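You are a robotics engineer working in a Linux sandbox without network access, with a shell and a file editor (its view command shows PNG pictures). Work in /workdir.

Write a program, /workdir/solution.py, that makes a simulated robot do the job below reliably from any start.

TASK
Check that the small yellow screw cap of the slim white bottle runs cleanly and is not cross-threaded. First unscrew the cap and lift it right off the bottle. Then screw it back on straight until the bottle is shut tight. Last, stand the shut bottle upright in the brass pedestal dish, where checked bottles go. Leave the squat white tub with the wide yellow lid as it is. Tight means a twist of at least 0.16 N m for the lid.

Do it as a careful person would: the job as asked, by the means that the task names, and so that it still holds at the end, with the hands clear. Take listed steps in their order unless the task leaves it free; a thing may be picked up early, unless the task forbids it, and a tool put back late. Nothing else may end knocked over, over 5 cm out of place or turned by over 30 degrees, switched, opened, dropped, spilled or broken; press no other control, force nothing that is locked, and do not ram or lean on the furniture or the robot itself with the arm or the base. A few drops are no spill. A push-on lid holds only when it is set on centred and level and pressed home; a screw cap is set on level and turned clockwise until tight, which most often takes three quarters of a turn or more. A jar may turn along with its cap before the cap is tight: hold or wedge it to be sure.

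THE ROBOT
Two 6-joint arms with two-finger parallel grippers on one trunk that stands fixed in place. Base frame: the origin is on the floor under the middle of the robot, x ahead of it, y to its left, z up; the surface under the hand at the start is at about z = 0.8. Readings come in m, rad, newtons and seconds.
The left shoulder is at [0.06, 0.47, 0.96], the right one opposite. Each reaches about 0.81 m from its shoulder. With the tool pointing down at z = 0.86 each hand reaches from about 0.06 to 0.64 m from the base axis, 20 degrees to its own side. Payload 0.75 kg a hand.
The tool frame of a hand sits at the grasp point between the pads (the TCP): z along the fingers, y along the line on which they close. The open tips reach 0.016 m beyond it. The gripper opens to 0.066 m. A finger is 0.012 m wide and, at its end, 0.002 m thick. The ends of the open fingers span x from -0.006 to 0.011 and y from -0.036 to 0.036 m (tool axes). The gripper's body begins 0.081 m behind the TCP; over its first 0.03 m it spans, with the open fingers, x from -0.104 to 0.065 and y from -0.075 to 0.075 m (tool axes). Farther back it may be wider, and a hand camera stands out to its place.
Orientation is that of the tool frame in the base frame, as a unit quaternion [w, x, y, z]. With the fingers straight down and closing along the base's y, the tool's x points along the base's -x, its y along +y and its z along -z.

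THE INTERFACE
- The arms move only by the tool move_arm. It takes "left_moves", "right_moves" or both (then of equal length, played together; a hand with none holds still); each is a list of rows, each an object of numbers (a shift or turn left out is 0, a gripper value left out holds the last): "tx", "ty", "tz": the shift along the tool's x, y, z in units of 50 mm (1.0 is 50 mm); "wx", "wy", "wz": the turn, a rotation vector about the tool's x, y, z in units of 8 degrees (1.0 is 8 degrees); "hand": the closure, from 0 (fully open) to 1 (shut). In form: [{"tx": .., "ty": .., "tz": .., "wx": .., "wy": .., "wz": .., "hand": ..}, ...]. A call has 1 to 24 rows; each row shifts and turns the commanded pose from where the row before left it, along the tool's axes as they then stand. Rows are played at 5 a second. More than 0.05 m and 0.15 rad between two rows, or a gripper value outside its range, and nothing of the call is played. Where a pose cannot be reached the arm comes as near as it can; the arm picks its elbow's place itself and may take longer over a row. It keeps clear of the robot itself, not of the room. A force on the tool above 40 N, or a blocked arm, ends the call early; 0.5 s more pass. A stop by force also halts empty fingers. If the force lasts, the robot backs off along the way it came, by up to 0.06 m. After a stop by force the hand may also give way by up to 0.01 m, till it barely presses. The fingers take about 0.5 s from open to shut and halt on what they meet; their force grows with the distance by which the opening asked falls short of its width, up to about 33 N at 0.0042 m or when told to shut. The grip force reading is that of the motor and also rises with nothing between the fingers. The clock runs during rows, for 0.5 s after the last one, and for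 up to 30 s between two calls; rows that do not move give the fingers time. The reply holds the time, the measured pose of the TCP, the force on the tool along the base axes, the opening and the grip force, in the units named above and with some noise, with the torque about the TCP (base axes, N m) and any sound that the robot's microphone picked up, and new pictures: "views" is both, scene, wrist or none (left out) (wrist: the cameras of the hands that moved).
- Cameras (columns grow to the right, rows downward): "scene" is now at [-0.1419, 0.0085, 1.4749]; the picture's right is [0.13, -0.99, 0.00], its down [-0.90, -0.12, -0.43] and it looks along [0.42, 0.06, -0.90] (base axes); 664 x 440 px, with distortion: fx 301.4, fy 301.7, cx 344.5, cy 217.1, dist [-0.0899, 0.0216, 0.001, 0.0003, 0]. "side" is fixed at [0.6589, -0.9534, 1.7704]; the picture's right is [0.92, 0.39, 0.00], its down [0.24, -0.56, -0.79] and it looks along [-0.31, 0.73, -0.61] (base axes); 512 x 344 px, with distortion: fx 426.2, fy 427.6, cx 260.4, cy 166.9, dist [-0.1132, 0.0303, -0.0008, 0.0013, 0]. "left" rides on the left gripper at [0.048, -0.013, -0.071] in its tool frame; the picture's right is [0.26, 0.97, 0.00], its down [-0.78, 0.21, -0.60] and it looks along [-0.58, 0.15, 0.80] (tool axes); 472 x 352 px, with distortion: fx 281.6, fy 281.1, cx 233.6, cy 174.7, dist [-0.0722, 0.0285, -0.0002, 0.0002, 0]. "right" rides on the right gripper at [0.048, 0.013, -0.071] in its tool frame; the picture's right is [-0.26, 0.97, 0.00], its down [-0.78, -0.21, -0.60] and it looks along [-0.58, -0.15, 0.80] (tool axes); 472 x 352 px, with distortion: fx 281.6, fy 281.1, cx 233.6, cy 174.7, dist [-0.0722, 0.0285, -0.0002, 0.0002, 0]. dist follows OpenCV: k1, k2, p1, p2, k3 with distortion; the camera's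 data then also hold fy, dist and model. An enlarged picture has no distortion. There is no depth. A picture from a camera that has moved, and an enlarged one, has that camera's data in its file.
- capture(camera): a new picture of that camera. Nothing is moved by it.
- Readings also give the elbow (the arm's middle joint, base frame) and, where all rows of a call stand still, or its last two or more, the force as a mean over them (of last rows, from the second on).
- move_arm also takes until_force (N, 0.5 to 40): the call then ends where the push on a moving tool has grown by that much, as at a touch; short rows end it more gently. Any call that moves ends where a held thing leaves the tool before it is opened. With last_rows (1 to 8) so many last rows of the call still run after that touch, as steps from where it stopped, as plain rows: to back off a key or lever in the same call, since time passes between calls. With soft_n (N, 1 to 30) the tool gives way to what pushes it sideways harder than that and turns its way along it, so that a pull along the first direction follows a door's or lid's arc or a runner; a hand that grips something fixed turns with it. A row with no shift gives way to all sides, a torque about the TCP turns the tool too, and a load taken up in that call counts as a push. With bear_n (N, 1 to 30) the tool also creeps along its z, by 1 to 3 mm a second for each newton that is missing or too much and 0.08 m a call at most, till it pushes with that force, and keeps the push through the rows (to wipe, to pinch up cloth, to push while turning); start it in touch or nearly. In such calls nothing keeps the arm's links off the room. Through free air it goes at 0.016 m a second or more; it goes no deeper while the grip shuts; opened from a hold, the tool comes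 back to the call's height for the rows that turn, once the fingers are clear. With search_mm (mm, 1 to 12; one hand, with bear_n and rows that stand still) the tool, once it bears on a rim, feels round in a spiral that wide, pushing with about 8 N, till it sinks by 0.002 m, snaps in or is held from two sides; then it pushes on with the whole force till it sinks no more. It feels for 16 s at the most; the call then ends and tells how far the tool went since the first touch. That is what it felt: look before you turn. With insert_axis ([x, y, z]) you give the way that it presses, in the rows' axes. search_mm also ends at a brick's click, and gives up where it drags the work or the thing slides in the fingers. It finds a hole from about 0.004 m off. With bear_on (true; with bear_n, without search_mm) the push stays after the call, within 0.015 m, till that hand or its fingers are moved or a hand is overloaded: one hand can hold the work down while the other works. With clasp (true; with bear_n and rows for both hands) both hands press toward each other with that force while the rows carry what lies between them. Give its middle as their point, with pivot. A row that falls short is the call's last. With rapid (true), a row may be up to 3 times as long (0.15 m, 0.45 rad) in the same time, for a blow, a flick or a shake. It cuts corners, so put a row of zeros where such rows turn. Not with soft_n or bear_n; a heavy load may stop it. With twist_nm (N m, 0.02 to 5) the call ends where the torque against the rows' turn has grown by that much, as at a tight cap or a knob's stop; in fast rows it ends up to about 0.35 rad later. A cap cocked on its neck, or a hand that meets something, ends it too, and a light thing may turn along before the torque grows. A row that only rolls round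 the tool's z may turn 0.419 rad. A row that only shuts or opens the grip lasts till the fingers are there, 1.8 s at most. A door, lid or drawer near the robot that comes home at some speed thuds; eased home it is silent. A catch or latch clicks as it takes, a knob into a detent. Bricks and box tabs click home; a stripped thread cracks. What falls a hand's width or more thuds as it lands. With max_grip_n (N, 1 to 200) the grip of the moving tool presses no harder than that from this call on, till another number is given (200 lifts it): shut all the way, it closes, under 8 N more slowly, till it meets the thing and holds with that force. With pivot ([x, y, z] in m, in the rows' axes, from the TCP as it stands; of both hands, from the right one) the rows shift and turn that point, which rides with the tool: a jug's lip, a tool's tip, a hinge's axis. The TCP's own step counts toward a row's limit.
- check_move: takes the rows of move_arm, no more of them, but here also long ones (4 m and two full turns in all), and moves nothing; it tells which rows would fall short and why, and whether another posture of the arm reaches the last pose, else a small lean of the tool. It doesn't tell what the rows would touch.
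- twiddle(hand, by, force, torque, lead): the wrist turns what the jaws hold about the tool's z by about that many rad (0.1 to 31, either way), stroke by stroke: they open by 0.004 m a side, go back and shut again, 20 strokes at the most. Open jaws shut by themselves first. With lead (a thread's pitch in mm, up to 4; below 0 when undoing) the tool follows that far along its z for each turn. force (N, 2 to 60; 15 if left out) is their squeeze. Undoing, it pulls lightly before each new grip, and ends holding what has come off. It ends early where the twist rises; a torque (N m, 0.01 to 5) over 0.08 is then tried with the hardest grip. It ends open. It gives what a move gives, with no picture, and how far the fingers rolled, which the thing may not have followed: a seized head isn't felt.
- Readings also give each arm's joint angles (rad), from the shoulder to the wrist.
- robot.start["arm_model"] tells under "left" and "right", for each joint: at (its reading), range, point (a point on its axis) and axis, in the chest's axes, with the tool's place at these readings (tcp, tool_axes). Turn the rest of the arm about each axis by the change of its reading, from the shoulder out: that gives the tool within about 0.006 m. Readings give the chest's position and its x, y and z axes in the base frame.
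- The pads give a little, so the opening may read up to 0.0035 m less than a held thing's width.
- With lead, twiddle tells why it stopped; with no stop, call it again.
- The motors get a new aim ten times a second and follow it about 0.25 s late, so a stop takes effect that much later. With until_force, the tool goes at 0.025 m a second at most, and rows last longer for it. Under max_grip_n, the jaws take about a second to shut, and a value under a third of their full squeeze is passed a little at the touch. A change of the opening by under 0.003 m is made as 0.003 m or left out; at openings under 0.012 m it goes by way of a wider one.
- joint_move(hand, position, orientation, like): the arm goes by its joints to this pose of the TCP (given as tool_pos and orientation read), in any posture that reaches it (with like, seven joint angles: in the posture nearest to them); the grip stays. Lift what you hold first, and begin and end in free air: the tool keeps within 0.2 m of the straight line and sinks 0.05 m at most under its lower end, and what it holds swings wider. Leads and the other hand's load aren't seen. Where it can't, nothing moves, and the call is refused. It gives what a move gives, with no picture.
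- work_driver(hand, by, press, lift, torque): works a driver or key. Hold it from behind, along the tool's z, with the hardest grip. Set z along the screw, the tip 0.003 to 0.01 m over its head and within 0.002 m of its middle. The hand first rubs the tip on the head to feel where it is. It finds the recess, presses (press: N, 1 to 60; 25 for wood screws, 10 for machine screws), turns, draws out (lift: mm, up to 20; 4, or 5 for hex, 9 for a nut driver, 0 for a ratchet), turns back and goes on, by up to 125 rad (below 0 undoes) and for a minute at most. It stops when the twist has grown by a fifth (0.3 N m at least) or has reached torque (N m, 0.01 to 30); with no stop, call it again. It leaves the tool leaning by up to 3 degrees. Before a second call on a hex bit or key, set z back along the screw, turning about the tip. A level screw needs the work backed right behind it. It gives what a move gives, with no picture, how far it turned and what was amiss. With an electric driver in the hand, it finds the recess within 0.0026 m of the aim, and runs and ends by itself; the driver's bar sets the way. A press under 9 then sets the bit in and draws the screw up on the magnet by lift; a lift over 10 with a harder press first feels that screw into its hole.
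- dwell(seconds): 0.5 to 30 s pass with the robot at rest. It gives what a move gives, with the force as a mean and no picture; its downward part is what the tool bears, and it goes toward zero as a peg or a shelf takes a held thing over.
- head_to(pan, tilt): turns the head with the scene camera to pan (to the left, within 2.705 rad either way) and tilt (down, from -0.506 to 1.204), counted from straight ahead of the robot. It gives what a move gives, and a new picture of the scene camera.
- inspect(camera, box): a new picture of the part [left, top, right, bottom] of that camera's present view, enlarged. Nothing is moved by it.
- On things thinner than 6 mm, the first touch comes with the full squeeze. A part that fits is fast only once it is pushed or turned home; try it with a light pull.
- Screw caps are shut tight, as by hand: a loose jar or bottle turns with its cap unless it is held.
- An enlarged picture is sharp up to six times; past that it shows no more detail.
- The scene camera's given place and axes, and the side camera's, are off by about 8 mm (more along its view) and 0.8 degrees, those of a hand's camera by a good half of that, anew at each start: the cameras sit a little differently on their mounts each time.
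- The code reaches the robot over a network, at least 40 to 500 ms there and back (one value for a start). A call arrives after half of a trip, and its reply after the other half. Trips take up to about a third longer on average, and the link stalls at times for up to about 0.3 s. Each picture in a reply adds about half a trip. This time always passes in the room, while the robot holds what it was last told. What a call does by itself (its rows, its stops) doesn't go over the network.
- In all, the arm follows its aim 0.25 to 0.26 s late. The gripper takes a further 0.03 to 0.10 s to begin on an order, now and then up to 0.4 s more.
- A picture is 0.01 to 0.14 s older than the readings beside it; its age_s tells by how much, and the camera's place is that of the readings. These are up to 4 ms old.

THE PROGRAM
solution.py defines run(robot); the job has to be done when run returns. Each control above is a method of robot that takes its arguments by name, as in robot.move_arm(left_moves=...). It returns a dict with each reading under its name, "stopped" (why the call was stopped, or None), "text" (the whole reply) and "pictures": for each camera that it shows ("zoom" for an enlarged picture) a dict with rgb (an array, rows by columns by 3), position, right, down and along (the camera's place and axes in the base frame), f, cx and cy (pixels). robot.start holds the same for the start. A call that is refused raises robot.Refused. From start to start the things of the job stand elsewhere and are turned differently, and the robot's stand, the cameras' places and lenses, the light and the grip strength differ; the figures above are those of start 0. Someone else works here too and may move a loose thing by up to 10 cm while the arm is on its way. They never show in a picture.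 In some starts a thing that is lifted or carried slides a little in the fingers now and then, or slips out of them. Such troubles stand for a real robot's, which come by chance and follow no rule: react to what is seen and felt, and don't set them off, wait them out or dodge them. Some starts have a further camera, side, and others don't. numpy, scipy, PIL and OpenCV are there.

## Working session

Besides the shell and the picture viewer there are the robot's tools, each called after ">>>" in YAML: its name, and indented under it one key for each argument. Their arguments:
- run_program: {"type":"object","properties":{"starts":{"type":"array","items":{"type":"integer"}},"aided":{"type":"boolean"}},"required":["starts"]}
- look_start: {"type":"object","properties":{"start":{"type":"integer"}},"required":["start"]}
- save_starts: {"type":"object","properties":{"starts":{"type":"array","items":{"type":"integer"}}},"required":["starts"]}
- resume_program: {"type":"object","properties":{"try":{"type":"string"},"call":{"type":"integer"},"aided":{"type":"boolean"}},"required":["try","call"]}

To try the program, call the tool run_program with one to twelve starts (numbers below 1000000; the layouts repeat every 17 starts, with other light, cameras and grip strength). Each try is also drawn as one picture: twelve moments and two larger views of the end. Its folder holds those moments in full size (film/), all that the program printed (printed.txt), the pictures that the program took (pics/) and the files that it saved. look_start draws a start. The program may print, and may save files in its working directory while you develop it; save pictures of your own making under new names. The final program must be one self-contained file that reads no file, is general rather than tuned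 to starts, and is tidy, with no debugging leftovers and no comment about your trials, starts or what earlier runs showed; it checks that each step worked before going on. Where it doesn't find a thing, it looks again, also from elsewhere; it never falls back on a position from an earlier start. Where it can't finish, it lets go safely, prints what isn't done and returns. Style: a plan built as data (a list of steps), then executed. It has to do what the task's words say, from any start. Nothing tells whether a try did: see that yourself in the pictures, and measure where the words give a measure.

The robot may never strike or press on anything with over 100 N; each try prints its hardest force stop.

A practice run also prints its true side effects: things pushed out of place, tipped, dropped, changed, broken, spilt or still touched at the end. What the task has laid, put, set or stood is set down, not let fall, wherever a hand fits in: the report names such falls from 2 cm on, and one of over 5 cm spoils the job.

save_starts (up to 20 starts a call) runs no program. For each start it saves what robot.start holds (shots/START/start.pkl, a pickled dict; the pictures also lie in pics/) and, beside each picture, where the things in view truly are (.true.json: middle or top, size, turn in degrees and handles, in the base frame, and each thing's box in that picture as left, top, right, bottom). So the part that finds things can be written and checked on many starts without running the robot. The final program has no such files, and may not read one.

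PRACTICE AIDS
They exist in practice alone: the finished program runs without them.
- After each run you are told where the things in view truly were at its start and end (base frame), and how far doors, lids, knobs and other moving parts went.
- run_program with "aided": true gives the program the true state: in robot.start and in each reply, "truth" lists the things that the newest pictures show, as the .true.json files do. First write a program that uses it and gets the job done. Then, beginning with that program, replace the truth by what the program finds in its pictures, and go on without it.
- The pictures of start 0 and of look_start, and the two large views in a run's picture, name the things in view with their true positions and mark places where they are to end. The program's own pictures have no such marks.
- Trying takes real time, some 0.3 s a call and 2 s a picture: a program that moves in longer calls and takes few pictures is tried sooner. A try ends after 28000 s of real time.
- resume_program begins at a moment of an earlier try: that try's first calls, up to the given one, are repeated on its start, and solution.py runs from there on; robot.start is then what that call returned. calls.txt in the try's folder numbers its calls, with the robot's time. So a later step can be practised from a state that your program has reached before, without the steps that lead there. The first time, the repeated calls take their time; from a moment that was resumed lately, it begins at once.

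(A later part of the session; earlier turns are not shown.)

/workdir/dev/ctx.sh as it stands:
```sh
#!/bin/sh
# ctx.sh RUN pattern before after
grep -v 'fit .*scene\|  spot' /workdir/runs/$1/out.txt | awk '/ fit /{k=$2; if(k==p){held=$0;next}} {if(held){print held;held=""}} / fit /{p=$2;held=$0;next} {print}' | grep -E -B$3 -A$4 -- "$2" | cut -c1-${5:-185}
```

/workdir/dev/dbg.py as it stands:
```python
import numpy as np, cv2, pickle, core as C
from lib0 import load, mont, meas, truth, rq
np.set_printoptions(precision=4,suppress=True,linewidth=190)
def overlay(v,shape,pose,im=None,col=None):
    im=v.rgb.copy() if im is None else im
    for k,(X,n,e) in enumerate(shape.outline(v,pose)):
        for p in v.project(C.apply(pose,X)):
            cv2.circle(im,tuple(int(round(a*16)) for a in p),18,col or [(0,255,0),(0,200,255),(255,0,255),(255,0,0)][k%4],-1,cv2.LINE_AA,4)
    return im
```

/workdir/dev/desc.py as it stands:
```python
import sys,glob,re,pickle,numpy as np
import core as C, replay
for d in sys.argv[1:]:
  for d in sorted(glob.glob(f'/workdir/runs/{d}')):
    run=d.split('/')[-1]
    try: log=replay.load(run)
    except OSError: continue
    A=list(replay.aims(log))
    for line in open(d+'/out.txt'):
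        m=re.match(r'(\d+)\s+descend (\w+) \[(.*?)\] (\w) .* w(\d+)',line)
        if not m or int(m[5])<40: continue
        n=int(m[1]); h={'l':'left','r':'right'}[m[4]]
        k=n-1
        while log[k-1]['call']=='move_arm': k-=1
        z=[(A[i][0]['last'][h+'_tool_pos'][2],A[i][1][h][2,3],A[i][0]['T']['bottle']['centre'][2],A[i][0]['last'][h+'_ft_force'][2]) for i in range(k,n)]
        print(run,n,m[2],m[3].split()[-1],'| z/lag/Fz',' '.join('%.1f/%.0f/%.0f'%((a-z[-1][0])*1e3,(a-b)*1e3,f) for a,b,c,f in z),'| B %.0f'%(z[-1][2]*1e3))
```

```bash
cd /workdir/dev; sh ctx.sh 029_start20 'STEP.*stand it upright' 0 36 170; cat spy.py | head -80
```

```text
STEP 195 stand it upright in the dish t255
197  reach [-0.7 -1.8 1.7] l t259 p (351.7 207.4 960.9) dp (-1.6 -1.1 -12.1) q6 -0.02 tw 0.05 w45.9 B (354 206 959) y-118 t1 C (355 205 1021) y99 t1
   fit 198 left BOTTLE d [-0.1 0.2 9.9] at [353.9 204.1 865.4] tilt [-0.9 1.9] [0.67 0.49 0.25]
 held True w46 [353.1 206.3 892.3] tilt [0. -0.3] grip at -69.0 true foot-seat [-4.1 -1.9 32.5] tilt 1 dish [357. 209. 838.]
209  descend True [2.4 -1.4 0.2] l t275 p (354.5 208.1 928.8) dp (1.6 -1.2 4.3) q6 0.04 tw 0.12 w45.9 B (357 206 928) y-117 t1 C (358 206 989) y100 t1
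   fit 213 left BOTTLE d [1. 1.6 3.7] at [361.1 204.1 828. ] tilt [-3.1 3. ] [0.66 0.34 0.26]
 held True w66 [357.2 205.5 859.6] tilt [-0.4 4. ] grip at -69.8 true foot-seat [1. -2.4 0.6] tilt 3 dish [357. 208. 838.]
215  reach [0.7 0.4 -0.8] l t282 p (357.5 210.3 922.4) dp (0.6 -0 -0.5) q6 0.03 tw -0.03 w65.9 B (358 210 927) y-118 t3 C (358 214 988) y99 t3
218  grip F31 l t286 p (356.4 209.8 921.6) dp (-1.8 1.3 -4.5) q6 0.07 tw 0.05 w45.9 B (358 210 927) y-118 t4 C (358 214 988) y99 t4
   fit 219 left BOTTLE d [-0.4 0.4 2.4] at [355.3 204.3 825.8] tilt [1.2 3.3] [0.6 0.51 0.21]
 held True w46 [356.8 205.6 859. ] tilt [-0.5 4.4] grip at -63.0 true foot-seat [1. -2.4 0.6] tilt 4 dish [357. 208. 838.]
220  reach [-0.7 -0.7 -1.2] l t289 p (356.5 206.9 951.5) dp (-2.4 2.9 -15.4) q6 -0.07 tw -0.12 w36.3 B (344 220 924) y-110 t25 C (325 237 979) y106 t25
   fit 221 left BOTTLE d [-1.3 -11.1  3.1] at [355.7 199. 848.7] tilt [-0.7 -1.9] [0.4 0.42 0.29]
 held False w36 [355.5 208.7 809.8] tilt [0.3 -0.5] grip at -142.0 true foot-seat [8.8 -7.6 3.7] tilt 25 dish [356. 209. 838.]
239  descend False [ 0.2 -0.4 -19.3] l t316 p (357.4 207.2 982.4) dp (-0.4 -0.2 -2.4) q6 0.06 tw 0.05 w35.9 B (345 219 955) y-109 t26 C (326 238 1010) y108 t26
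PRINT Could not stand it upright in the dish: nothing bears the bottle where it should stand. Trying again.
   fit 240 left BOTTLE d [-1.1 -11.7  2.6] at [358.5 194.5 879. ] tilt [-2.1 1.4] [0.52 0.36 0.23]
 held True w36 [358.5 194.5 879.3] tilt [-2.1 1.4] grip at -103.6 true foot-seat [ 9.6 -10.6 35.2] tilt 26 dish [356. 209. 838.]
241  reach [-0.3 0.3 -3. ] l t318 p (358.3 216.3 990.3) dp (-2.8 1.5 -18.1) q6 -0.26 tw 0.06 w35.9 B (345 230 964) y-109 t23 C (328 247 1020) y108 t23
   fit 242 left BOTTLE d [-0.9 4.  6.2] at [354. 206.4 928.9] tilt [0.4 3.2] [0.31 0.33 0.08]
 held True w36 [355.9 209. 887.5] tilt [-0. -1.8] grip at -102.9 true foot-seat [7.6 2.4 42.9] tilt 23 dish [356. 209. 838.]
258  descend True [2.3 -2.1 -6.2] l t341 p (360.4 214.5 956.3) dp (3.3 -4 15.3) q6 -2.41 tw -0.04 w35.9 B (346 228 927) y-108 t24 C (329 247 983) y109 t24
262  reach [0.9 0.3 -1.2] l t346 p (334.7 239.8 988.4) dp (1 -0.6 -8.8) q6 -0.61 tw -0.00 w65.9 B (325 234 897) y-121 t75 C (277 269 913) y74 t75
264  parked l t350 p (298.3 498.8 1095.5) dp (-1.7 -1.2 -4.5) q6 -0.13 tw -0.04 w65.9 B (325 234 897) y-121 t75 C (277 269 913) y74 t75
STEP 264 look at the bench again t350
 spot dish True [0.3551 0.2072 0.8  ] offset [-4.3 4.  0. ]
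 spot tub True [0.3712 -0.2582 0.8  ] offset [-4.3 4.  0. ]
 place None
PRINT Stopped: the bottle has fallen where no hand can get at it. Not done: look at the bench again; pick the bottle up; bring it over the dish; stand it upright in the d
END true foot-seat [18.9 -11.8 19.7] tilt 75 dish [358. 208. 838.]
"""dev only: wraps robot, logs every call; can serve the first calls from an earlier log"""
import numpy as np, pickle, time, glob
np.set_printoptions(precision=4,suppress=True,linewidth=200)
_f=None; MUTE=[False]
def P(*a):
    global _f
    if MUTE[0]: return
    if _f is None: _f=open('out.txt','w')
    print(' '.join(map(str,a)).replace('[ ','[').replace('  ',' ') if not str(a[0]).startswith('Trace') else a[0],file=_f,flush=True)
def truth(r,name):
    for t in r.get('truth') or []:
        if name in t['name'] and 'centre' in t and (name!='lid' or t['size'][0]<.04) and not t['name'].startswith('goal') and (name!='bottle' or 'micellar' in t['name']): return t
class Takeover(BaseException): pass
class Spy:
    def __init__(s,robot,prefix=None,takeover=False):
        s._r=robot; s.start=robot.start; s.Refused=robot.Refused; s.log=[]; s.tag=''; s.T={}; s.prefix=[]; s.takeover=takeover
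        if prefix:
            d=sorted(glob.glob(f'/workdir/runs/{prefix[0]}*'))[0]
            s.prefix=pickle.load(open(d+'/log.pkl','rb'))[:prefix[1]]
            try: s.start=pickle.load(open(d+'/start.pkl','rb'))
            except OSError: s.start=pickle.load(open('/workdir/shots/%s/start.pkl'%d.split('start')[1],'rb'))
            MUTE[0]=True
        s.last=s.start; s._t(s.start)
    def _t(s,r):
        for n in ('bottle','lid','dish'):
            t=truth(r,n)
            if t: s.T[n]=t
    def __getattr__(s,name):
        def g(**kw):
            n=len(s.log)
            if n<len(s.prefix):
                assert s.prefix[n]['call']==name,(n,name,s.prefix[n]['call'])
                r=s.prefix[n]['r']
                if n==len(s.prefix)-1:
                    MUTE[0]=False
                    if 'left_tool_pos' in r and 'left_tool_pos' in s._r.start: r=dict(s._r.start,text=r['text'],stopped=r['stopped'])
            else:
                if s.takeover: s.takeover=False; raise Takeover()
                r=getattr(s._r,name)(**kw)
            s._t(r)
            if 'left_tool_pos' in r: s.last=r
            s.log.append(dict(call=name,kw=kw,tag=s.tag,r=r,last={k:v for k,v in s.last.items() if k!='pictures'},T=dict(s.T)))
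            x=[l for l in r['text'].split('\n') if l and not any(l.startswith(k) for k in('left_','right_','time','chest','head','left joints','right joints'))]
            if x and name not in('inspect','capture'): P('     >>',len(s.log),name,x)
            return r
        return g
    def save(s): pickle.dump(s.log,open('log.pkl','wb')); pickle.dump(s.start,open('start.pkl','wb'))
    def st(s,arm,tag=''):
        m=lambda v:'(%s)'%' '.join('%g'%round(a*1e3,1) for a in v)
        f=lambda t: t and '%s y%d t%d'%(m(t['centre']),t['yaw'],t['tilt'])
        P(len(s.log),tag,arm.hand[0],'t%.0f'%s.last['time'],'p',m(arm.pose[:3,3]),'dp',m(arm.pose[:3,3]-arm.aim[:3,3]),'q6 %.2f'%arm.joints[5],'tw %.2f'%arm.twist,'w%.1f'%(arm.width*1e3),'B',f(s.T.get('bottle')),'C',f(s.T.get('lid')))
```

```bash
cd /workdir/dev; sh ctx.sh 029_start33 'STEP.*look at the bench again' 0 40 190 | head -48; python3 desc.py 029_start33 | head -3 | cut -c1-330
```

```text
STEP 141 look at the bench again t213
 spot bottle True [0.3797 -0.216  0.8  ] offset [-23.1 10.2  0. ]
 spot dish True [0.4452 0.1079 0.8  ] offset [-23.1 10.2  0. ]
 spot tub True [0.4251 -0.4243 0.8  ] offset [-23.1 10.2  0. ]
STEP 145 pick the bottle up t215
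 place None
GRASP right 30 0 0.064
146  reach [0.2 0.4 0.8] r t220 p (285 -291 970.8) dp (0.4 -0.7 -5.4) q6 0.00 tw 0.03 w65.9 B (388 -213 866) y-53 t0 C (388 -213 928) y-177 t0
 spot bottle True [0.3797 -0.216  0.8  ] offset [-23.1 10.2  0. ]
 spot dish True [0.4452 0.1078 0.8  ] offset [-23.1 10.2  0. ]
 spot tub False [0.4251 -0.4243 0.8  ] offset [-23.1 10.2  0. ]
   fit 155 right BOTTLE d [11.1 -4.6 -10.4] at [390.9 -225.5 789.8] tilt [-0.  4.2] [0.96 0.  1. ]
 plumb [390.9 -212.4 795. ] skew [4.2 0. -0. ]
156  reach [1. 0. 2.7] r t228 p (337.8 -257.7 897.7) dp (0 -0.1 1) q6 -0.05 tw 0.02 w65.9 B (388 -213 866) y-53 t0 C (388 -213 928) y-177 t0
   fit 157 right BOTTLE d [-15.3 -13.6 -11. ] at [373.3 -223.6 784.1] tilt [2. -1.9] [0.29 0.17 0.65]
 plumb [379.7 -193.3 796.3] skew [5.1 -4.5 0.2]
158  reach [-1. -0.2 -2. ] r t230 p (326 -240.4 894.3) dp (-4.1 -3.6 -12.3) q6 0.00 tw -0.05 w65.9 B (388 -213 866) y-53 t0 C (388 -213 928) y-177 t0
   fit 159 right BOTTLE d [1.7 -1.9 0.7] at [381.4 -194.5 797.1] tilt [0. -0.5] [0.89 1.  1. ]
 plumb [381.4 -195.4 796.7] skew [4.9 -4.2 0.2]
160  reach [-1. -2.3 -0.1] r t233 p (346.7 -227.4 860.6) dp (-4.8 -3.5 -3.8) q6 -0.02 tw -0.06 w65.9 B (388 -213 866) y-53 t0 C (388 -213 928) y-177 t0
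   fit 161 right BOTTLE d [-3.5 -0.2 -2.5] at [379. -193.8 794.2] tilt [-0.9 -1.5] [0.85 0.75 0.98]
 plumb [378. -195.5 792.9] skew [3.4 -3.4 0.2]
162  reach [-0.7 -1.3 -0.5] r t236 p (375.1 -198.8 856.4) dp (-3.1 -4.4 -4.7) q6 -0.01 tw -0.06 w65.9 B (388 -213 866) y-53 t0 C (388 -213 928) y-177 t0
165  grip F31 r t240 p (375 -196.9 856.8) dp (-1.5 -1.5 -4.1) q6 -0.00 tw -0.01 w47.4 B (386 -210 867) y-53 t0 C (386 -210 928) y-177 t0
   fit 166 right BOTTLE d [0. 1.8 6. ] at [379.9 -192.6 763. ] tilt [-1.5 -1. ] [0.69 0.27 0.26]
 held True w47 [378.8 -193.4 798.4] tilt [-0.8 -0.4] grip at -65.5 true foot-seat [-71. -322.  -59.5] tilt 0 dish [457. 112. 838.]
167  reach [-0.3 -0.3 -3.3] r t245 p (375.6 -196.8 970.1) dp (-3.4 -1.6 -19.2) q6 -1.00 tw 0.06 w47.4 B (382 -204 979) y-52 t2 C (384 -205 1040) y-176 t2
   fit 168 right BOTTLE d [-0.6 -0.5 6.8] at [379.1 -193.6 875.4] tilt [-1.2 -0.6] [0.73 0.28 0.19]
 held True w47 [377.6 -194.4 911.4] tilt [0.5 0.4] grip at -65.7 true foot-seat [-77.2 -314.9  52.5] tilt 2 dish [457. 112. 838.]
STEP 168 bring it over the dish t245
 spot dish True [0.4436 0.1282 0.8  ] offset [-24.8 30.6  0. ]
171  reach [-0. -0.1 -1.8] r t252 p (441.9 124.7 971.9) dp (-2.1 -0.2 -45.1) q6 0.00 tw 0.04 w47.4 B (449 122 984) y-33 t3 C (451 122 1045) y-157 t3
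   fit 172 right BOTTLE d [0.3 0.5 10.3] at [445.2 129.4 880.4] tilt [-1.2 -0.8] [0.68 0.07 0.3 ]
 held True w47 [444.2 128.6 913.4] tilt [-0.1 0.1] grip at -65.6 true foot-seat [-10.2 10.  57.5] tilt 3 dish [457. 112. 838.]
 spot dish True [0.4423 0.1279 0.8  ] offset [-24.8 30.6  0. ]
 foot-seat [-5.9 14.3 53.4] true foot-seat [-10.2 12.1 58.5] tilt 3 dish [457. 112. 838.]
176  reach [1.2 -0.4 0.9] r t257 p (449 109.9 974.4) dp (-0.7 -0.2 -47.7) q6 0.01 tw -0.05 w47.4 B (456 107 986) y-35 t3 C (459 106 1047) y-159 t3
   fit 177 right BOTTLE d [0.2 0.1 5.7] at [456.3 116.8 878.8] tilt [-4. -2.3] [0.82 0.44 0.2 ]
 held True w47 [453.6 115.5 898.1] tilt [-2.1 -1.6] grip at -83.6 true foot-seat [-4.3 -3.9 60.6] tilt 3 dish [457. 112. 838.]
 spot dish True [0.4508 0.1144 0.8  ] offset [-16.9 17.  0. ]
 foot-seat [19.2 2.5 38.1] true foot-seat [-4.3 -3.9 61.6] tilt 3 dish [457. 112. 838.]
029_start33 210 False -13.8 | z/lag/Fz 30.9/-8/4 21.8/-9/5 21.4/-13/1 20.9/-13/0 20.3/-12/0 19.5/-11/3 19.5/-9/5 17.0/-8/4 13.6/-9/4 11.4/-8/5 9.0/-8/5 5.9/-9/4 5.2/-9/5 3.5/-8/5 1.1/-8/4 0.9/-6/5 0.5/-4/6 0.0/-0/8 | B 934
029_start33 238 False -18.6 | z/lag/Fz 40.0/-6/4 32.6/-2/7 29.2/-2/6 28.0/-1/6 25.4/-2/7 23.7/-2/7 21.7/-2/7 19.2/-2/6 17.1/-2/5 15.4/-2/6 13.5/-2/7 11.4/-2/6 9.0/-3/7 7.7/-3/6 5.5/-3/6 4.2/-2/7 1.2/-3/5 0.0/-2/7 | B 868
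029_start33 266 False -18.8 | z/lag/Fz 39.2/-6/0 32.5/-7/3 32.3/-4/5 31.2/-2/6 27.5/-2/6 24.9/-2/6 22.5/-2/6 20.4/-1/6 18.1/-1/6 15.5/-2/7 12.9/-3/6 11.8/-2/7 9.1/-3/6 7.3/-3/6 6.0/-2/6 3.2/-3/6 1.9/-3/6 0.0/-3/6 | B 867
```

```bash
cd /workdir/dev; cat p2_vision.py
```

```text
# ---------------------------------------------------------------- pictures and outlines

class View:
    """A picture together with the pose of its camera."""

    def __init__(self, picture, pose=None):
        self.rgb = picture["rgb"]
        self.smooth = cv2.GaussianBlur(self.rgb.astype(np.float32), (0, 0), 0.8)
        self.size = np.array(self.rgb.shape[1::-1])
        self.focal = np.array([picture["f"], picture.get("fy", picture["f"])])
        self.centre = np.array([picture["cx"], picture["cy"]])
        self.radial = picture.get("dist", (0, 0))[:2]
        if pose is None:
            u, _, v = np.linalg.svd(np.stack([picture["right"], picture["down"], picture["along"]], 1))
            pose = frame(u @ v, picture["position"])
        self.pose = pose

    def shrunk(self, times):
        picture = {"rgb": cv2.resize(self.rgb, None, fx=1 / times, fy=1 / times, interpolation=cv2.INTER_AREA)}
        picture["f"], picture["fy"] = self.focal / times
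        picture["cx"], picture["cy"] = (self.centre + 0.5) / times - 0.5
        return View(picture, self.pose)

    def local(self, points):
        return (np.asarray(points) - self.pose[:3, 3]) @ self.pose[:3, :3]

    def project(self, points):
        local = self.local(points)
        flat = local[..., :2] / np.maximum(local[..., 2:], 1e-3)
        r2 = np.minimum((flat ** 2).sum(-1, keepdims=True), 2.5)
        return flat * (1 + self.radial[0] * r2 + self.radial[1] * r2 ** 2) * self.focal + self.centre

    def ray(self, pixel):
        """The direction seen at a pixel, scaled to unit depth."""
        flat = bent = (np.asarray(pixel, float) - self.centre) / self.focal
        for _ in range(5):
            r2 = flat @ flat
            flat = bent / (1 + self.radial[0] * r2 + self.radial[1] * r2 ** 2)
        return self.pose[:3, :3] @ np.append(flat, 1.0)

    def on_level(self, point, height):
        """Where the line of sight through a point meets a level."""
        eye = self.pose[:3, 3]
        return eye + (point - eye) * (height - eye[2]) / (point[2] - eye[2])

    def colours(self, pixels):
        pixels = pixels.astype(np.float32)
        return cv2.remap(self.smooth, pixels[..., 0], pixels[..., 1], cv2.INTER_LINEAR,
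                         borderMode=cv2.BORDER_REPLICATE)

    def shows(self, pixels):
        return ((pixels > 4) & (pixels < self.size - 5)).all(-1)


def yellowness(rgb):
    red, green, blue = np.moveaxis(rgb, -1, 0)
    return (green - blue - 0.4 * np.abs(red - green)) / (green + blue + 20)


def yellow(rgb):
    return np.clip(yellowness(rgb), 0, 0.35)


def brass(rgb):
    return 2 * np.minimum(yellowness(rgb), 0.25) - 0.5 * np.log(rgb.mean(-1) + 40)


def yellow_edge(inner, outer):
    return (yellowness(inner) - yellowness(outer)) / 0.12


def dark_edge(inner, outer):
    inner, outer = inner.mean(-1), outer.mean(-1)
    return np.log((outer + 15) / (inner + 15)) * np.clip(1.4 - inner / 130, 0.1, 1) / 0.3


def pale_edge(inner, outer):
    return np.log((inner[..., 2] + 20) / (outer[..., 2] + 20)) / 0.3


def any_edge(inner, outer):
    step = np.log((outer + 25) / (inner + 25))
    grey = step.mean(-1, keepdims=True)
    return np.sqrt(grey[..., 0] ** 2 + 4 * ((step - grey) ** 2).sum(-1)) / 0.1


def cap_edge(inner, outer):
    return np.maximum(yellow_edge(inner, outer), np.minimum(any_edge(inner, outer) / 2, 0.8))


class Lathe:
    """A round thing made of convex parts, each a profile of (radius, height) and a kind of edge.

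    Only the heights within a part's span give true edges; the rest is where it joins the next part.
    """

    def __init__(self, *parts):
        angles = np.linspace(0, 2 * np.pi, 96, endpoint=False)
        self.parts = [(np.array([(r * np.cos(a), r * np.sin(a), z) for r, z in profile for a in angles]), edge, span)
                      for profile, edge, span in parts]
        self.points = np.concatenate([part[0] for part in self.parts])
        self.middle = np.array([0, 0, (self.points[:, 2].min() + self.points[:, 2].max()) / 2])

    def outline(self, view, pose):
        """For each part: its visible outline points, their outward normals in the picture, its edge."""
        eye = apply(np.linalg.inv(pose), view.pose[:3, 3])
        flats = [view.project(apply(pose, part[0])).astype(np.float32) for part in self.parts]
        rings = [cv2.convexHull(flat, returnPoints=False)[:, 0] for flat in flats]
        gaps = [abs(eye[2] - np.clip(eye[2], part[0][:, 2].min(), part[0][:, 2].max())) for part in self.parts]
        result = []
        for (points, edge, span), flat, ring, gap in zip(self.parts, flats, rings, gaps):
            ring = np.append(ring, ring[0])
            sides = np.diff(flat[ring], axis=0)
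            lengths = np.linalg.norm(sides, axis=1) + 1e-6
            run = np.append(0, np.cumsum(lengths))
            at = np.linspace(0, run[-1], 80, endpoint=False)
            side = np.searchsorted(run, at, "right") - 1
            spots = np.stack([np.interp(at, run, points[ring, k]) for k in range(3)], 1)
            normals = (sides / lengths[:, None])[side] @ np.array([[0, -1], [1, 0]])
            pixels = view.project(apply(pose, spots))
            keep = view.shows(pixels) & (spots[:, 2] >= span[0]) & (spots[:, 2] <= span[1])
            for other_flat, other_ring, other_gap in zip(flats, rings, gaps):
                if other_gap < gap:
                    keep &= [cv2.pointPolygonTest(other_flat[other_ring], tuple(p), True) < -3 for p in pixels]
            result.append((spots[keep], normals[keep], edge))
        return result


class Fingers:
    """The edges of both fingertips as the hand's own camera sees them, in the tool frame."""

    def __init__(self, opening):
        points, ways = [], []
        for side in (1, -1):
            flip = np.array([1, side, 1])
            near, far = np.array([0.0084, opening / 2, 0.0155]), np.array([-0.0014, opening / 2, 0.0155])
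            for start, way, first, last, sense in (
                    (near + (0, 0.0021, 0), np.array([0.204, 0.424, -1]) * 0.03, 0.06, 1.0, -1),
                    (near, far - near, 0.2, 0.8, 1),
                    (far, np.array([-0.356, 0.097, -1]) * 0.03, 0.06, 1.0, 1)):
                points += [(start + t * way) * flip for t in np.linspace(first, last, 14)]
                ways += [way * flip * sense * side] * 14
        self.points, self.ways = np.array(points), np.array(ways)

    def outline(self, view, pose):
        pixels = view.project(apply(pose, self.points))
        along = view.project(apply(pose, self.points + 0.01 * self.ways)) - pixels
        normals = along / np.linalg.norm(along, axis=1, keepdims=True) @ np.array([[0, 1], [-1, 0]])
        keep = view.shows(pixels)
        return [(self.points[keep], normals[keep], dark_edge)]


WHOLE = (-1, 1)
BODY_RADIUS, CAP_RIM, CAP_MIDDLE, NECK_TOP, DISH_SEAT = 0.0241, 0.1186, 0.127, 0.133, 0.06
BODY_PART = ([(0.0218, 0), (BODY_RADIUS, 0.0035), (BODY_RADIUS, 0.084), (0.0233, 0.0914), (0.0132, 0.1082)],
             any_edge, (-1, 0.107))
NECK_PART = ([(0.0113, 0.1083), (0.0113, 0.1185)], any_edge, (0.112, 0.117))
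CAP_PART = ([(0.0137, CAP_RIM), (0.0137, 0.1196), (0.0134, 0.1335), (0.0129, 0.1354), (0.012, 0.1361)],
            cap_edge, WHOLE)
BOTTLE = Lathe(BODY_PART, NECK_PART, CAP_PART)
OPEN_BOTTLE = Lathe(BODY_PART, ([(0.01085, 0.1255), (0.01085, 0.1256)], any_edge, WHOLE))
FOOT = Lathe(([(0.0218, 0), (BODY_RADIUS, 0.0035), (BODY_RADIUS, 0.032)], pale_edge, (-1, 0.03)))
CAP = Lathe(CAP_PART)
DISH = Lathe(([(0.0336, 0), (0.0336, 0.003)], dark_edge, WHOLE),
             ([(0.02, 0.05), (0.0625, 0.0745), (0.0625, 0.076)], dark_edge, WHOLE))
LID_PART = ([(0.035, 0.043), (0.0348, 0.0515), (0.0335, 0.053)], cap_edge, WHOLE)
TUB = Lathe(([(0.0305, 0), (0.0315, 0.004), (0.0315, 0.043)], any_edge, (-1, 0.04)), LID_PART)
TUB_LID = Lathe(LID_PART)


def edge_profiles(view, pixels, normals, edge, reach):
    """Along each normal: the offsets tried, the edge strength (0 to 1) and the colour slope there."""
    offsets = np.arange(-reach - 1.5, reach + 1.6, 0.5)
    colours = view.colours(pixels[:, None] + offsets[:, None] * normals[:, None])
    strength = np.maximum(edge(colours[:, :-6], colours[:, 6:]), 0) ** 2
    slope = np.linalg.norm(colours[:, 4:-2] - colours[:, 2:-4], axis=-1)
    return offsets[3:-3], strength / (1 + strength), slope


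def consensus(lever, offsets, strength, slope, change, spread):
    """The pose step that lays most of the outline on edges, from random sets of edge peaks."""
    random = np.random.default_rng(0)
    peaks = strength * (slope >= np.roll(slope, 1, 1)) * (slope >= np.roll(slope, -1, 1))
    odds = (peaks ** 2).ravel() + 1e-9
    rows, columns = np.unravel_index(random.choice(odds.size, (2500, 6), p=odds / odds.sum()), peaks.shape)
    picked = lever[rows]
    steps = np.linalg.solve(picked.transpose(0, 2, 1) @ picked + np.diag(spread ** -2.0),
                            (picked * offsets[columns][..., None]).sum(1)[..., None]
                            - (change / spread ** 2)[:, None])[..., 0]
    support = np.pad(cv2.GaussianBlur(cv2.dilate(peaks, np.ones((1, 7))), (9, 1), 2), ((0, 0), (1, 1)))

    def merit(trials):
        index = np.clip(np.rint((trials @ lever.T - offsets[0]) * 2).astype(int) + 1, 0, len(offsets) + 1)
        return support[np.arange(len(lever)), index].sum(1) - 0.5 * (((change + trials) / spread) ** 2).sum(1)

    steps = np.vstack([steps[np.argsort(-merit(steps))[:40]], np.zeros(6)])
    for width in (4.0, 2.5, 1.5):
        near = peaks * np.exp(-0.5 * ((offsets - (steps @ lever.T)[..., None]) / width) ** 2)
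        weight, target = near.max(-1), offsets[near.argmax(-1)]
        weighted = lever.T * weight[:, None]
        steps = np.linalg.solve(weighted @ lever + np.diag(spread ** -2.0),
                                weighted @ target[..., None] - (change / spread ** 2)[:, None])[..., 0]
    return steps[np.argmax(merit(steps))]


def polish(lever, offsets, strength, slope, change, spread):
    """A robust least-squares step to the nearest edges, and how well each point then agrees."""
    found = offsets[np.argmax(strength * np.sqrt(slope) * np.exp(-0.5 * (offsets / offsets[-1]) ** 2), 1)]
    for _ in range(3):
        pull = slope ** 2 * np.exp(-0.5 * ((offsets - found[:, None]) / 1.2) ** 2) + 1e-9
        found = (pull * offsets).sum(1) / pull.sum(1)
    clear = np.clip(4 * strength[np.arange(len(found)), np.rint((found - offsets[0]) * 2).astype(int)], 0, 1)
    step = np.zeros(6)
    for _ in range(6):
        weighted = lever.T * clear / (1 + (found - lever @ step) ** 2) ** 2
        step = np.linalg.solve(weighted @ lever + np.diag(spread ** -2.0), weighted @ found - change / spread ** 2)
    return step, clear * (np.abs(found - lever @ step) < 1.5)


def fit(view, shape, guess, centre, shift, tilt, reaches=(24, 8)):
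    """Lay a shape's outline on the picture's edges, starting from a guess that may be off by
    about shift and by about tilt round the point centre.

    Gives the pose and, for each part, the share of its visible outline that lies on edges.
    """
    spread = np.append(np.full(3, shift), np.full(3, tilt))
    change = np.zeros(6)
    for reach, wide in [(reach, True) for reach in reaches] + [(4, False)] * 3:
        pose = nudged(guess, change, centre)
        parts = shape.outline(view, pose)
        points, normals = (np.concatenate([part[k] for part in parts]) for k in (0, 1))
        if len(points) < 15:
            return pose, np.zeros(len(parts))
        pixels = view.project(apply(pose, points))
        lever = np.stack([((view.project(apply(nudged(guess, change + 1e-6 * unit, centre), points)) - pixels)
                           * normals).sum(1) / 1e-6 for unit in np.eye(6)], 1)
        profiles = [edge_profiles(view, view.project(apply(pose, spots)), across, edge, reach)
                    for spots, across, edge in parts if len(spots)]
        evidence = (lever, profiles[0][0], *(np.concatenate([p[k] for p in profiles]) for k in (1, 2)), change, spread)
        if wide:
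            change = change + consensus(*evidence)
        else:
            step, agree = polish(*evidence)
            change = change + step
    shares = np.split(agree, np.cumsum([len(part[0]) for part in parts])[:-1])
    return nudged(guess, change, centre), np.array([share.sum() / max(len(share), 12) for share in shares])


def blob_guesses(view, shape, guess, feature, within, scales=(0.88, 1.0, 1.13), count=2):
    """Guesses moved to where a patch of the shape's size stands out most in the feature picture."""
    middle = apply(guess, shape.middle)
    spot, depth = view.project(middle), view.local(middle)[2]
    hull = cv2.convexHull((view.project(apply(guess, shape.points)) - spot).astype(np.float32))[:, 0]
    shrink = max(1.0, np.abs(hull).max() / 16)
    small = cv2.resize(feature, None, fx=1 / shrink, fy=1 / shrink, interpolation=cv2.INTER_AREA)
    stands_out = []
    for scale in scales:
        inner, outer = np.zeros((2, 51, 51), np.float32)
        for patch, grown in ((inner, 1.0), (outer, 1.3)):
            cv2.fillConvexPoly(patch, np.rint((hull * scale * grown / shrink + 25) * 16).astype(np.int32), 1, shift=4)
        ring = outer - inner
        stands_out.append(cv2.filter2D(small, -1, inner / inner.sum() - ring / ring.sum()))
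    stands_out = np.array(stands_out)
    pixels = (np.stack(np.meshgrid(*map(np.arange, small.shape[::-1])), -1) + 0.5) * shrink - 0.5
    stands_out -= 0.05 * (np.linalg.norm(pixels - spot, axis=-1) * depth / view.focal[0] / within) ** 2
    guesses = []
    for _ in range(count):
        k, row, column = np.unravel_index(stands_out.argmax(), stands_out.shape)
        guesses.append(shifted(guess, view.pose[:3, 3] + view.ray(pixels[row, column]) * depth / scales[k] - middle))
        stands_out[:, max(row - 10, 0):row + 11, max(column - 10, 0):column + 11] = -9
    return guesses


def best_bottle(view, guesses, tilt, doubt=0.08):
    """(merit, pose) of the best fit of the capped bottle from these guesses; (0, None) if none will do.

    doubt is that of the guesses' place, as a share of their distance.
    """
    best = 0, None
    for guess in guesses:
        middle = apply(guess, CAP.middle)
        pose, (body, _, cap) = fit(view, BOTTLE, guess, middle, doubt * view.local(middle)[2], tilt)
        share, colour = 0.6 * body + 0.4 * cap, yellow_share(view, CAP, pose)
        if body > 0.35 and share > (0.5 if colour > 0.25 else 0.85) and share + 0.3 * colour > best[0]:
            best = share + 0.3 * colour, pose
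    return best


def find_bottle(view, guess, within=0.03, tilt=0.06):
    """The pose of the capped bottle near a guess, or None."""
    return best_bottle(view, blob_guesses(view, CAP, guess, yellow(view.smooth), within) + [guess], tilt)[1]


def yellow_share(view, shape, pose):
    """How much of what the shape covers in the picture is yellow; glare makes it paler."""
    rgb = view.colours(view.project(apply(pose, shape.middle + 0.8 * (shape.points - shape.middle)))[None])
    return np.mean(yellowness(rgb) > np.where(rgb[..., 1] > 245, 0.1, 0.19))


def find_carried(view, guess):
    """The pose of the bottle near a guess, if need be from its foot alone, which the hand leaves in sight; or None."""
    pose, (share,) = fit(view, FOOT, guess, guess[:3, 3], 0.008, 0.01, reaches=(30, 8))
    return pose if share > 0.5 else find_bottle(view, guess)


def find_dish(view, guess):
    """The pose of the dish near a guess, or None.  The picture is made coarse so that the scallops blur."""
    middle = apply(guess, (0, 0, 0.07))
    coarse = view.shrunk(0.0025 * view.focal[0] / view.local(middle)[2])
    pose, (foot, rim) = fit(coarse, DISH, guess, middle, 0.012, 0.02, reaches=(10, 4))
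    return pose if 0.3 * foot + 0.7 * rim > 0.55 else None


def find_tub(view, guess):
    """The pose of the tub near a guess, or None."""
    middle = apply(guess, TUB.middle)
    coarse = view.shrunk(0.0012 * view.focal[0] / view.local(middle)[2])
    pose, (_, lid) = fit(coarse, TUB, guess, middle, 0.012, 0.02, reaches=(14, 5))
    return pose if lid > 0.55 and yellow_share(view, TUB_LID, pose) > 0.25 else None


def find_mount(view, opening):
    """The camera's true pose in the tool frame, from a view that is placed in the tool frame; or None."""
    tool, (share,) = fit(view, Fingers(opening), frame(), view.pose[:3, 3], 0.005, 0.005, reaches=(45, 10))
    return np.linalg.inv(tool) @ view.pose if share > 0.7 else None


def sightings(view, look, height, hole, radius, count):
    """Places on the bench where a disc or ring at that height stands out most from what is round it."""
    cell = radius / 5
    grid = np.stack(np.meshgrid(np.arange(0.1, 0.75, cell), np.arange(-0.75, 0.75, cell), [BENCH + height]), -1)[:, :, 0]
    pixels = view.project(grid)
    feature = look(view.colours(pixels))
    across, down = np.meshgrid(np.arange(-9, 10), np.arange(-9, 10))
    apart, way = np.hypot(across, down), np.arctan2(down, across)
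    ring = (apart > 6) & (apart < 9)
    patches = [(apart >= hole / cell) & (apart < 4.9)] + [ring & (np.cos(way - k * np.pi / 4) > 0.9) for k in range(8)]
    inner, *sectors = [cv2.filter2D(feature, -1, patch / patch.sum()) for patch in patches]
    stands_out = np.where(view.shows(pixels), inner - np.sort(sectors, 0)[-4:].mean(0), -9)
    places = []
    for _ in range(count):
        row, column = np.unravel_index(stands_out.argmax(), stands_out.shape)
        places.append(grid[row, column] - height * UP)
        stands_out[np.linalg.norm(grid - grid[row, column], axis=-1) < max(2 * radius, 0.05)] = -9
    return places


def bench_front(view, x):
    """How near to the robot the bench top reaches, coming from x: the first edge that runs right across."""
    xs = np.arange(x - 0.025, 0.1, -0.004)
    grid = np.stack(np.meshgrid(xs, np.arange(-0.3, 0.3, 0.01), [BENCH]), -1)[:, :, 0]
    colours = view.colours(view.project(grid))
    steps = np.median(any_edge(colours[:, :-5], colours[:, 5:]), 0)
    return xs[2 + np.argmax(steps > 2)]
```

```bash
cd /workdir/dev; sh ctx.sh 029_start33 'STEP.*bring it over' 0 30 190 | tail -22; cat fits.py; python3 fits.py 029_start33 157,159,161,166,168,172,177,182,187,192 5 300 2>&1 | tail -3
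```

```text
 held True w47 [453.6 115.5 898.1] tilt [-2.1 -1.6] grip at -83.6 true foot-seat [-4.3 -3.9 60.6] tilt 3 dish [457. 112. 838.]
 spot dish True [0.4508 0.1144 0.8  ] offset [-16.9 17.  0. ]
 foot-seat [19.2 2.5 38.1] true foot-seat [-4.3 -3.9 61.6] tilt 3 dish [457. 112. 838.]
181  reach [-1.2 0.3 -0.3] r t262 p (431.7 109.9 991.2) dp (-1.4 1.1 -47.6) q6 0.02 tw 0.07 w47.4 B (438 109 1002) y-34 t5 C (443 109 1063) y-158 t5
   fit 182 right BOTTLE d [-0.5 -0.3 -0.6] at [436.5 114.4 871.2] tilt [-3.6 -1.1] [0.41 0.33 0.4 ]
 held True w47 [432.2 113.7 914.2] tilt [0.4 -0.7] grip at -84.1 true foot-seat [-24.4 -3.  76.7] tilt 5 dish [457. 112. 838.]
 spot dish True [0.4339 0.1128 0.8  ] offset [-33.4 15.5  0. ]
 foot-seat [-1.6 3.5 54.2] true foot-seat [-24.5 -3.  77.7] tilt 5 dish [457. 112. 838.]
186  reach [0.4 -0.6 -5.2] r t268 p (433.2 106.9 956.8) dp (-2 -0.9 -43.7) q6 0.01 tw 0.10 w47.4 B (440 105 968) y-34 t5 C (445 107 1029) y-158 t5
   fit 187 right BOTTLE d [0.1 -0.5 -0.1] at [439.4 108.3 836.8] tilt [-4.3 0.3] [0.36 0.33 0.41]
 held True w47 [434.5 108.7 880.8] tilt [0.7 1.2] grip at -83.0 true foot-seat [-22.4 -9.2 41.8] tilt 5 dish [457. 112. 838.]
 spot dish True [0.4341 0.1102 0.8  ] offset [-33.5 13.  0. ]
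 foot-seat [-0.9 -2. 20.8] true foot-seat [-22.4 -9.2 42.8] tilt 5 dish [457. 112. 838.]
STEP 189 stand it upright in the dish t268
191  reach [0.2 -0.5 -1.6] r t273 p (433.3 106.7 964.3) dp (-0.1 0.8 -42.6) q6 0.01 tw -0.02 w47.4 B (440 105 976) y-34 t4 C (445 106 1037) y-158 t4
   fit 192 right BOTTLE d [0.6 -0. -1.1] at [439.7 108.8 844.3] tilt [-3.1 1. ] [0.46 0.25 0.37]
 held True w47 [434.5 109.6 887.7] tilt [0.1 0. ] grip at -83.7 true foot-seat [-22.4 -8.1 49.7] tilt 4 dish [457. 112. 838.]
210  descend False [ 0.6  1.4 -13.8] r t302 p (434.7 109.2 922.8) dp (0.1 0.7 -0.3) q6 -0.01 tw 0.04 w47.4 B (443 106 934) y-34 t3 C (447 107 995) y-158 t3
PRINT Could not stand it upright in the dish: nothing bears the bottle where it should stand. Trying again.
   fit 211 right BOTTLE d [0.1 -0.6 -0.5] at [443. 112.8 803. ] tilt [-5.2 -0.7] [0.55 0.33 0.38]
 held True w47 [436. 111.6 846.5] tilt [0. 0.4] grip at -83.4 true foot-seat [-18.4 -7.1  6.7] tilt 3 dish [457. 112. 839.]
213  reach [1. 0.6 0.1] r t307 p (435.6 109.3 991.4) dp (0 1.3 -46.4) q6 -0.00 tw 0.07 w47.4 B (442 107 1003) y-33 t4 C (446 108 1064) y-157 t4
"""python3 fits.py RUN calls cols height : pictures with best fit overlays"""
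import sys; sys.path.insert(0,'/workdir/dev')
from dbg import *
run,tags,cols,h=sys.argv[1],sys.argv[2].split(','),int(sys.argv[3]),int(sys.argv[4])
import glob
run=sorted(glob.glob(f'/workdir/runs/{run}*'))[0].split('/')[-1]
log=load(run); ims=[];names=[]
for t in tags:
    l=log[int(t)-1]
    for p in l['r']['pictures'].values():
        im=p['rgb'].copy(); best={}
        for nm,pose,guess,res,sh in l.get('fits',[]):
            if nm and (nm not in best or sh.sum()>best[nm][0]): best[nm]=(sh.sum(),pose,res)
        if len(sys.argv)<6:
            for nm,(_,pose,res) in best.items(): overlay(C.View(p,pose),getattr(C,nm),res,im)
        ims.append(im); names.append(f"{t} {l['kw'].get('camera')}")
mont(ims,cols,h,names=names)
```

View /tmp/a.png

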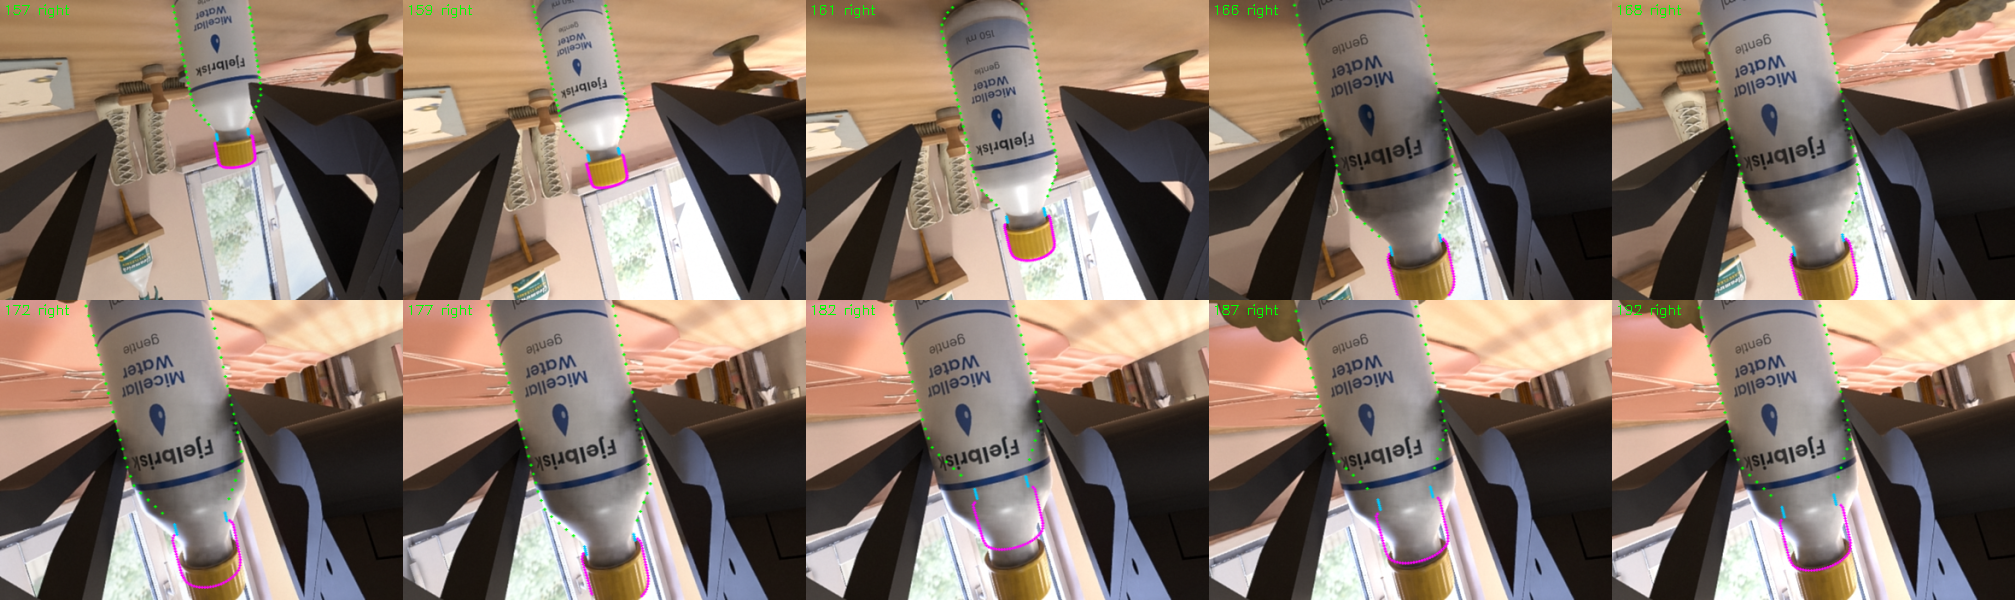

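```bash
cd /workdir/dev; cat slides.py dbg.py | head -90; python3 fits.py 029_start20 198,213,219,221,240,242 3 420 2>&1 | tail -3
```

```text
from dbg import *
import glob,sys,os
from scipy.spatial.transform import Rotation as R
for d in sorted(sum([glob.glob(f'/workdir/runs/{p}_*') for p in sys.argv[1:]],[])):
    if not os.path.exists(d+'/log.pkl'): continue
    log=pickle.load(open(d+'/log.pkl','rb')); prev={}; out=[]
    for i,l in enumerate(log):
        b=[t for t in l['r'].get('truth') or [] if 'micellar' in t['name'] and 'centre' in t and t['size'][2]>.1]
        if not b: continue
        c=np.array(b[0]['centre'])
        for h in C.HANDS:
            r=l['last']
            if r[h+'_grasp_force']>20 and .015<r[h+'_gripper_width']<.05 and C.norm(c-r[h+'_tool_pos'])<.08:
                z=r[h+'_tool_pos'][2]-c[2]
                if h in prev and abs(z-prev[h][0])>.004 and r[h+'_gripper_width']>.035: out.append(f'{i+1}:{(z-prev[h][0])*1e3:.0f}mm z{prev[h][1]:.3f}>{c[2]:.3f} F{r[h+"_grasp_force"]:.0f} t{b[0]["tilt"]}')
                prev[h]=z,c[2]
            else: prev.pop(h,None)
    if out: print(d.split('/')[-1],out)
import numpy as np, cv2, pickle, core as C
from lib0 import load, mont, meas, truth, rq
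np.set_printoptions(precision=4,suppress=True,linewidth=190)
def overlay(v,shape,pose,im=None,col=None):
    im=v.rgb.copy() if im is None else im
    for k,(X,n,e) in enumerate(shape.outline(v,pose)):
        for p in v.project(C.apply(pose,X)):
            cv2.circle(im,tuple(int(round(a*16)) for a in p),18,col or [(0,255,0),(0,200,255),(255,0,255),(255,0,0)][k%4],-1,cv2.LINE_AA,4)
    return im
```

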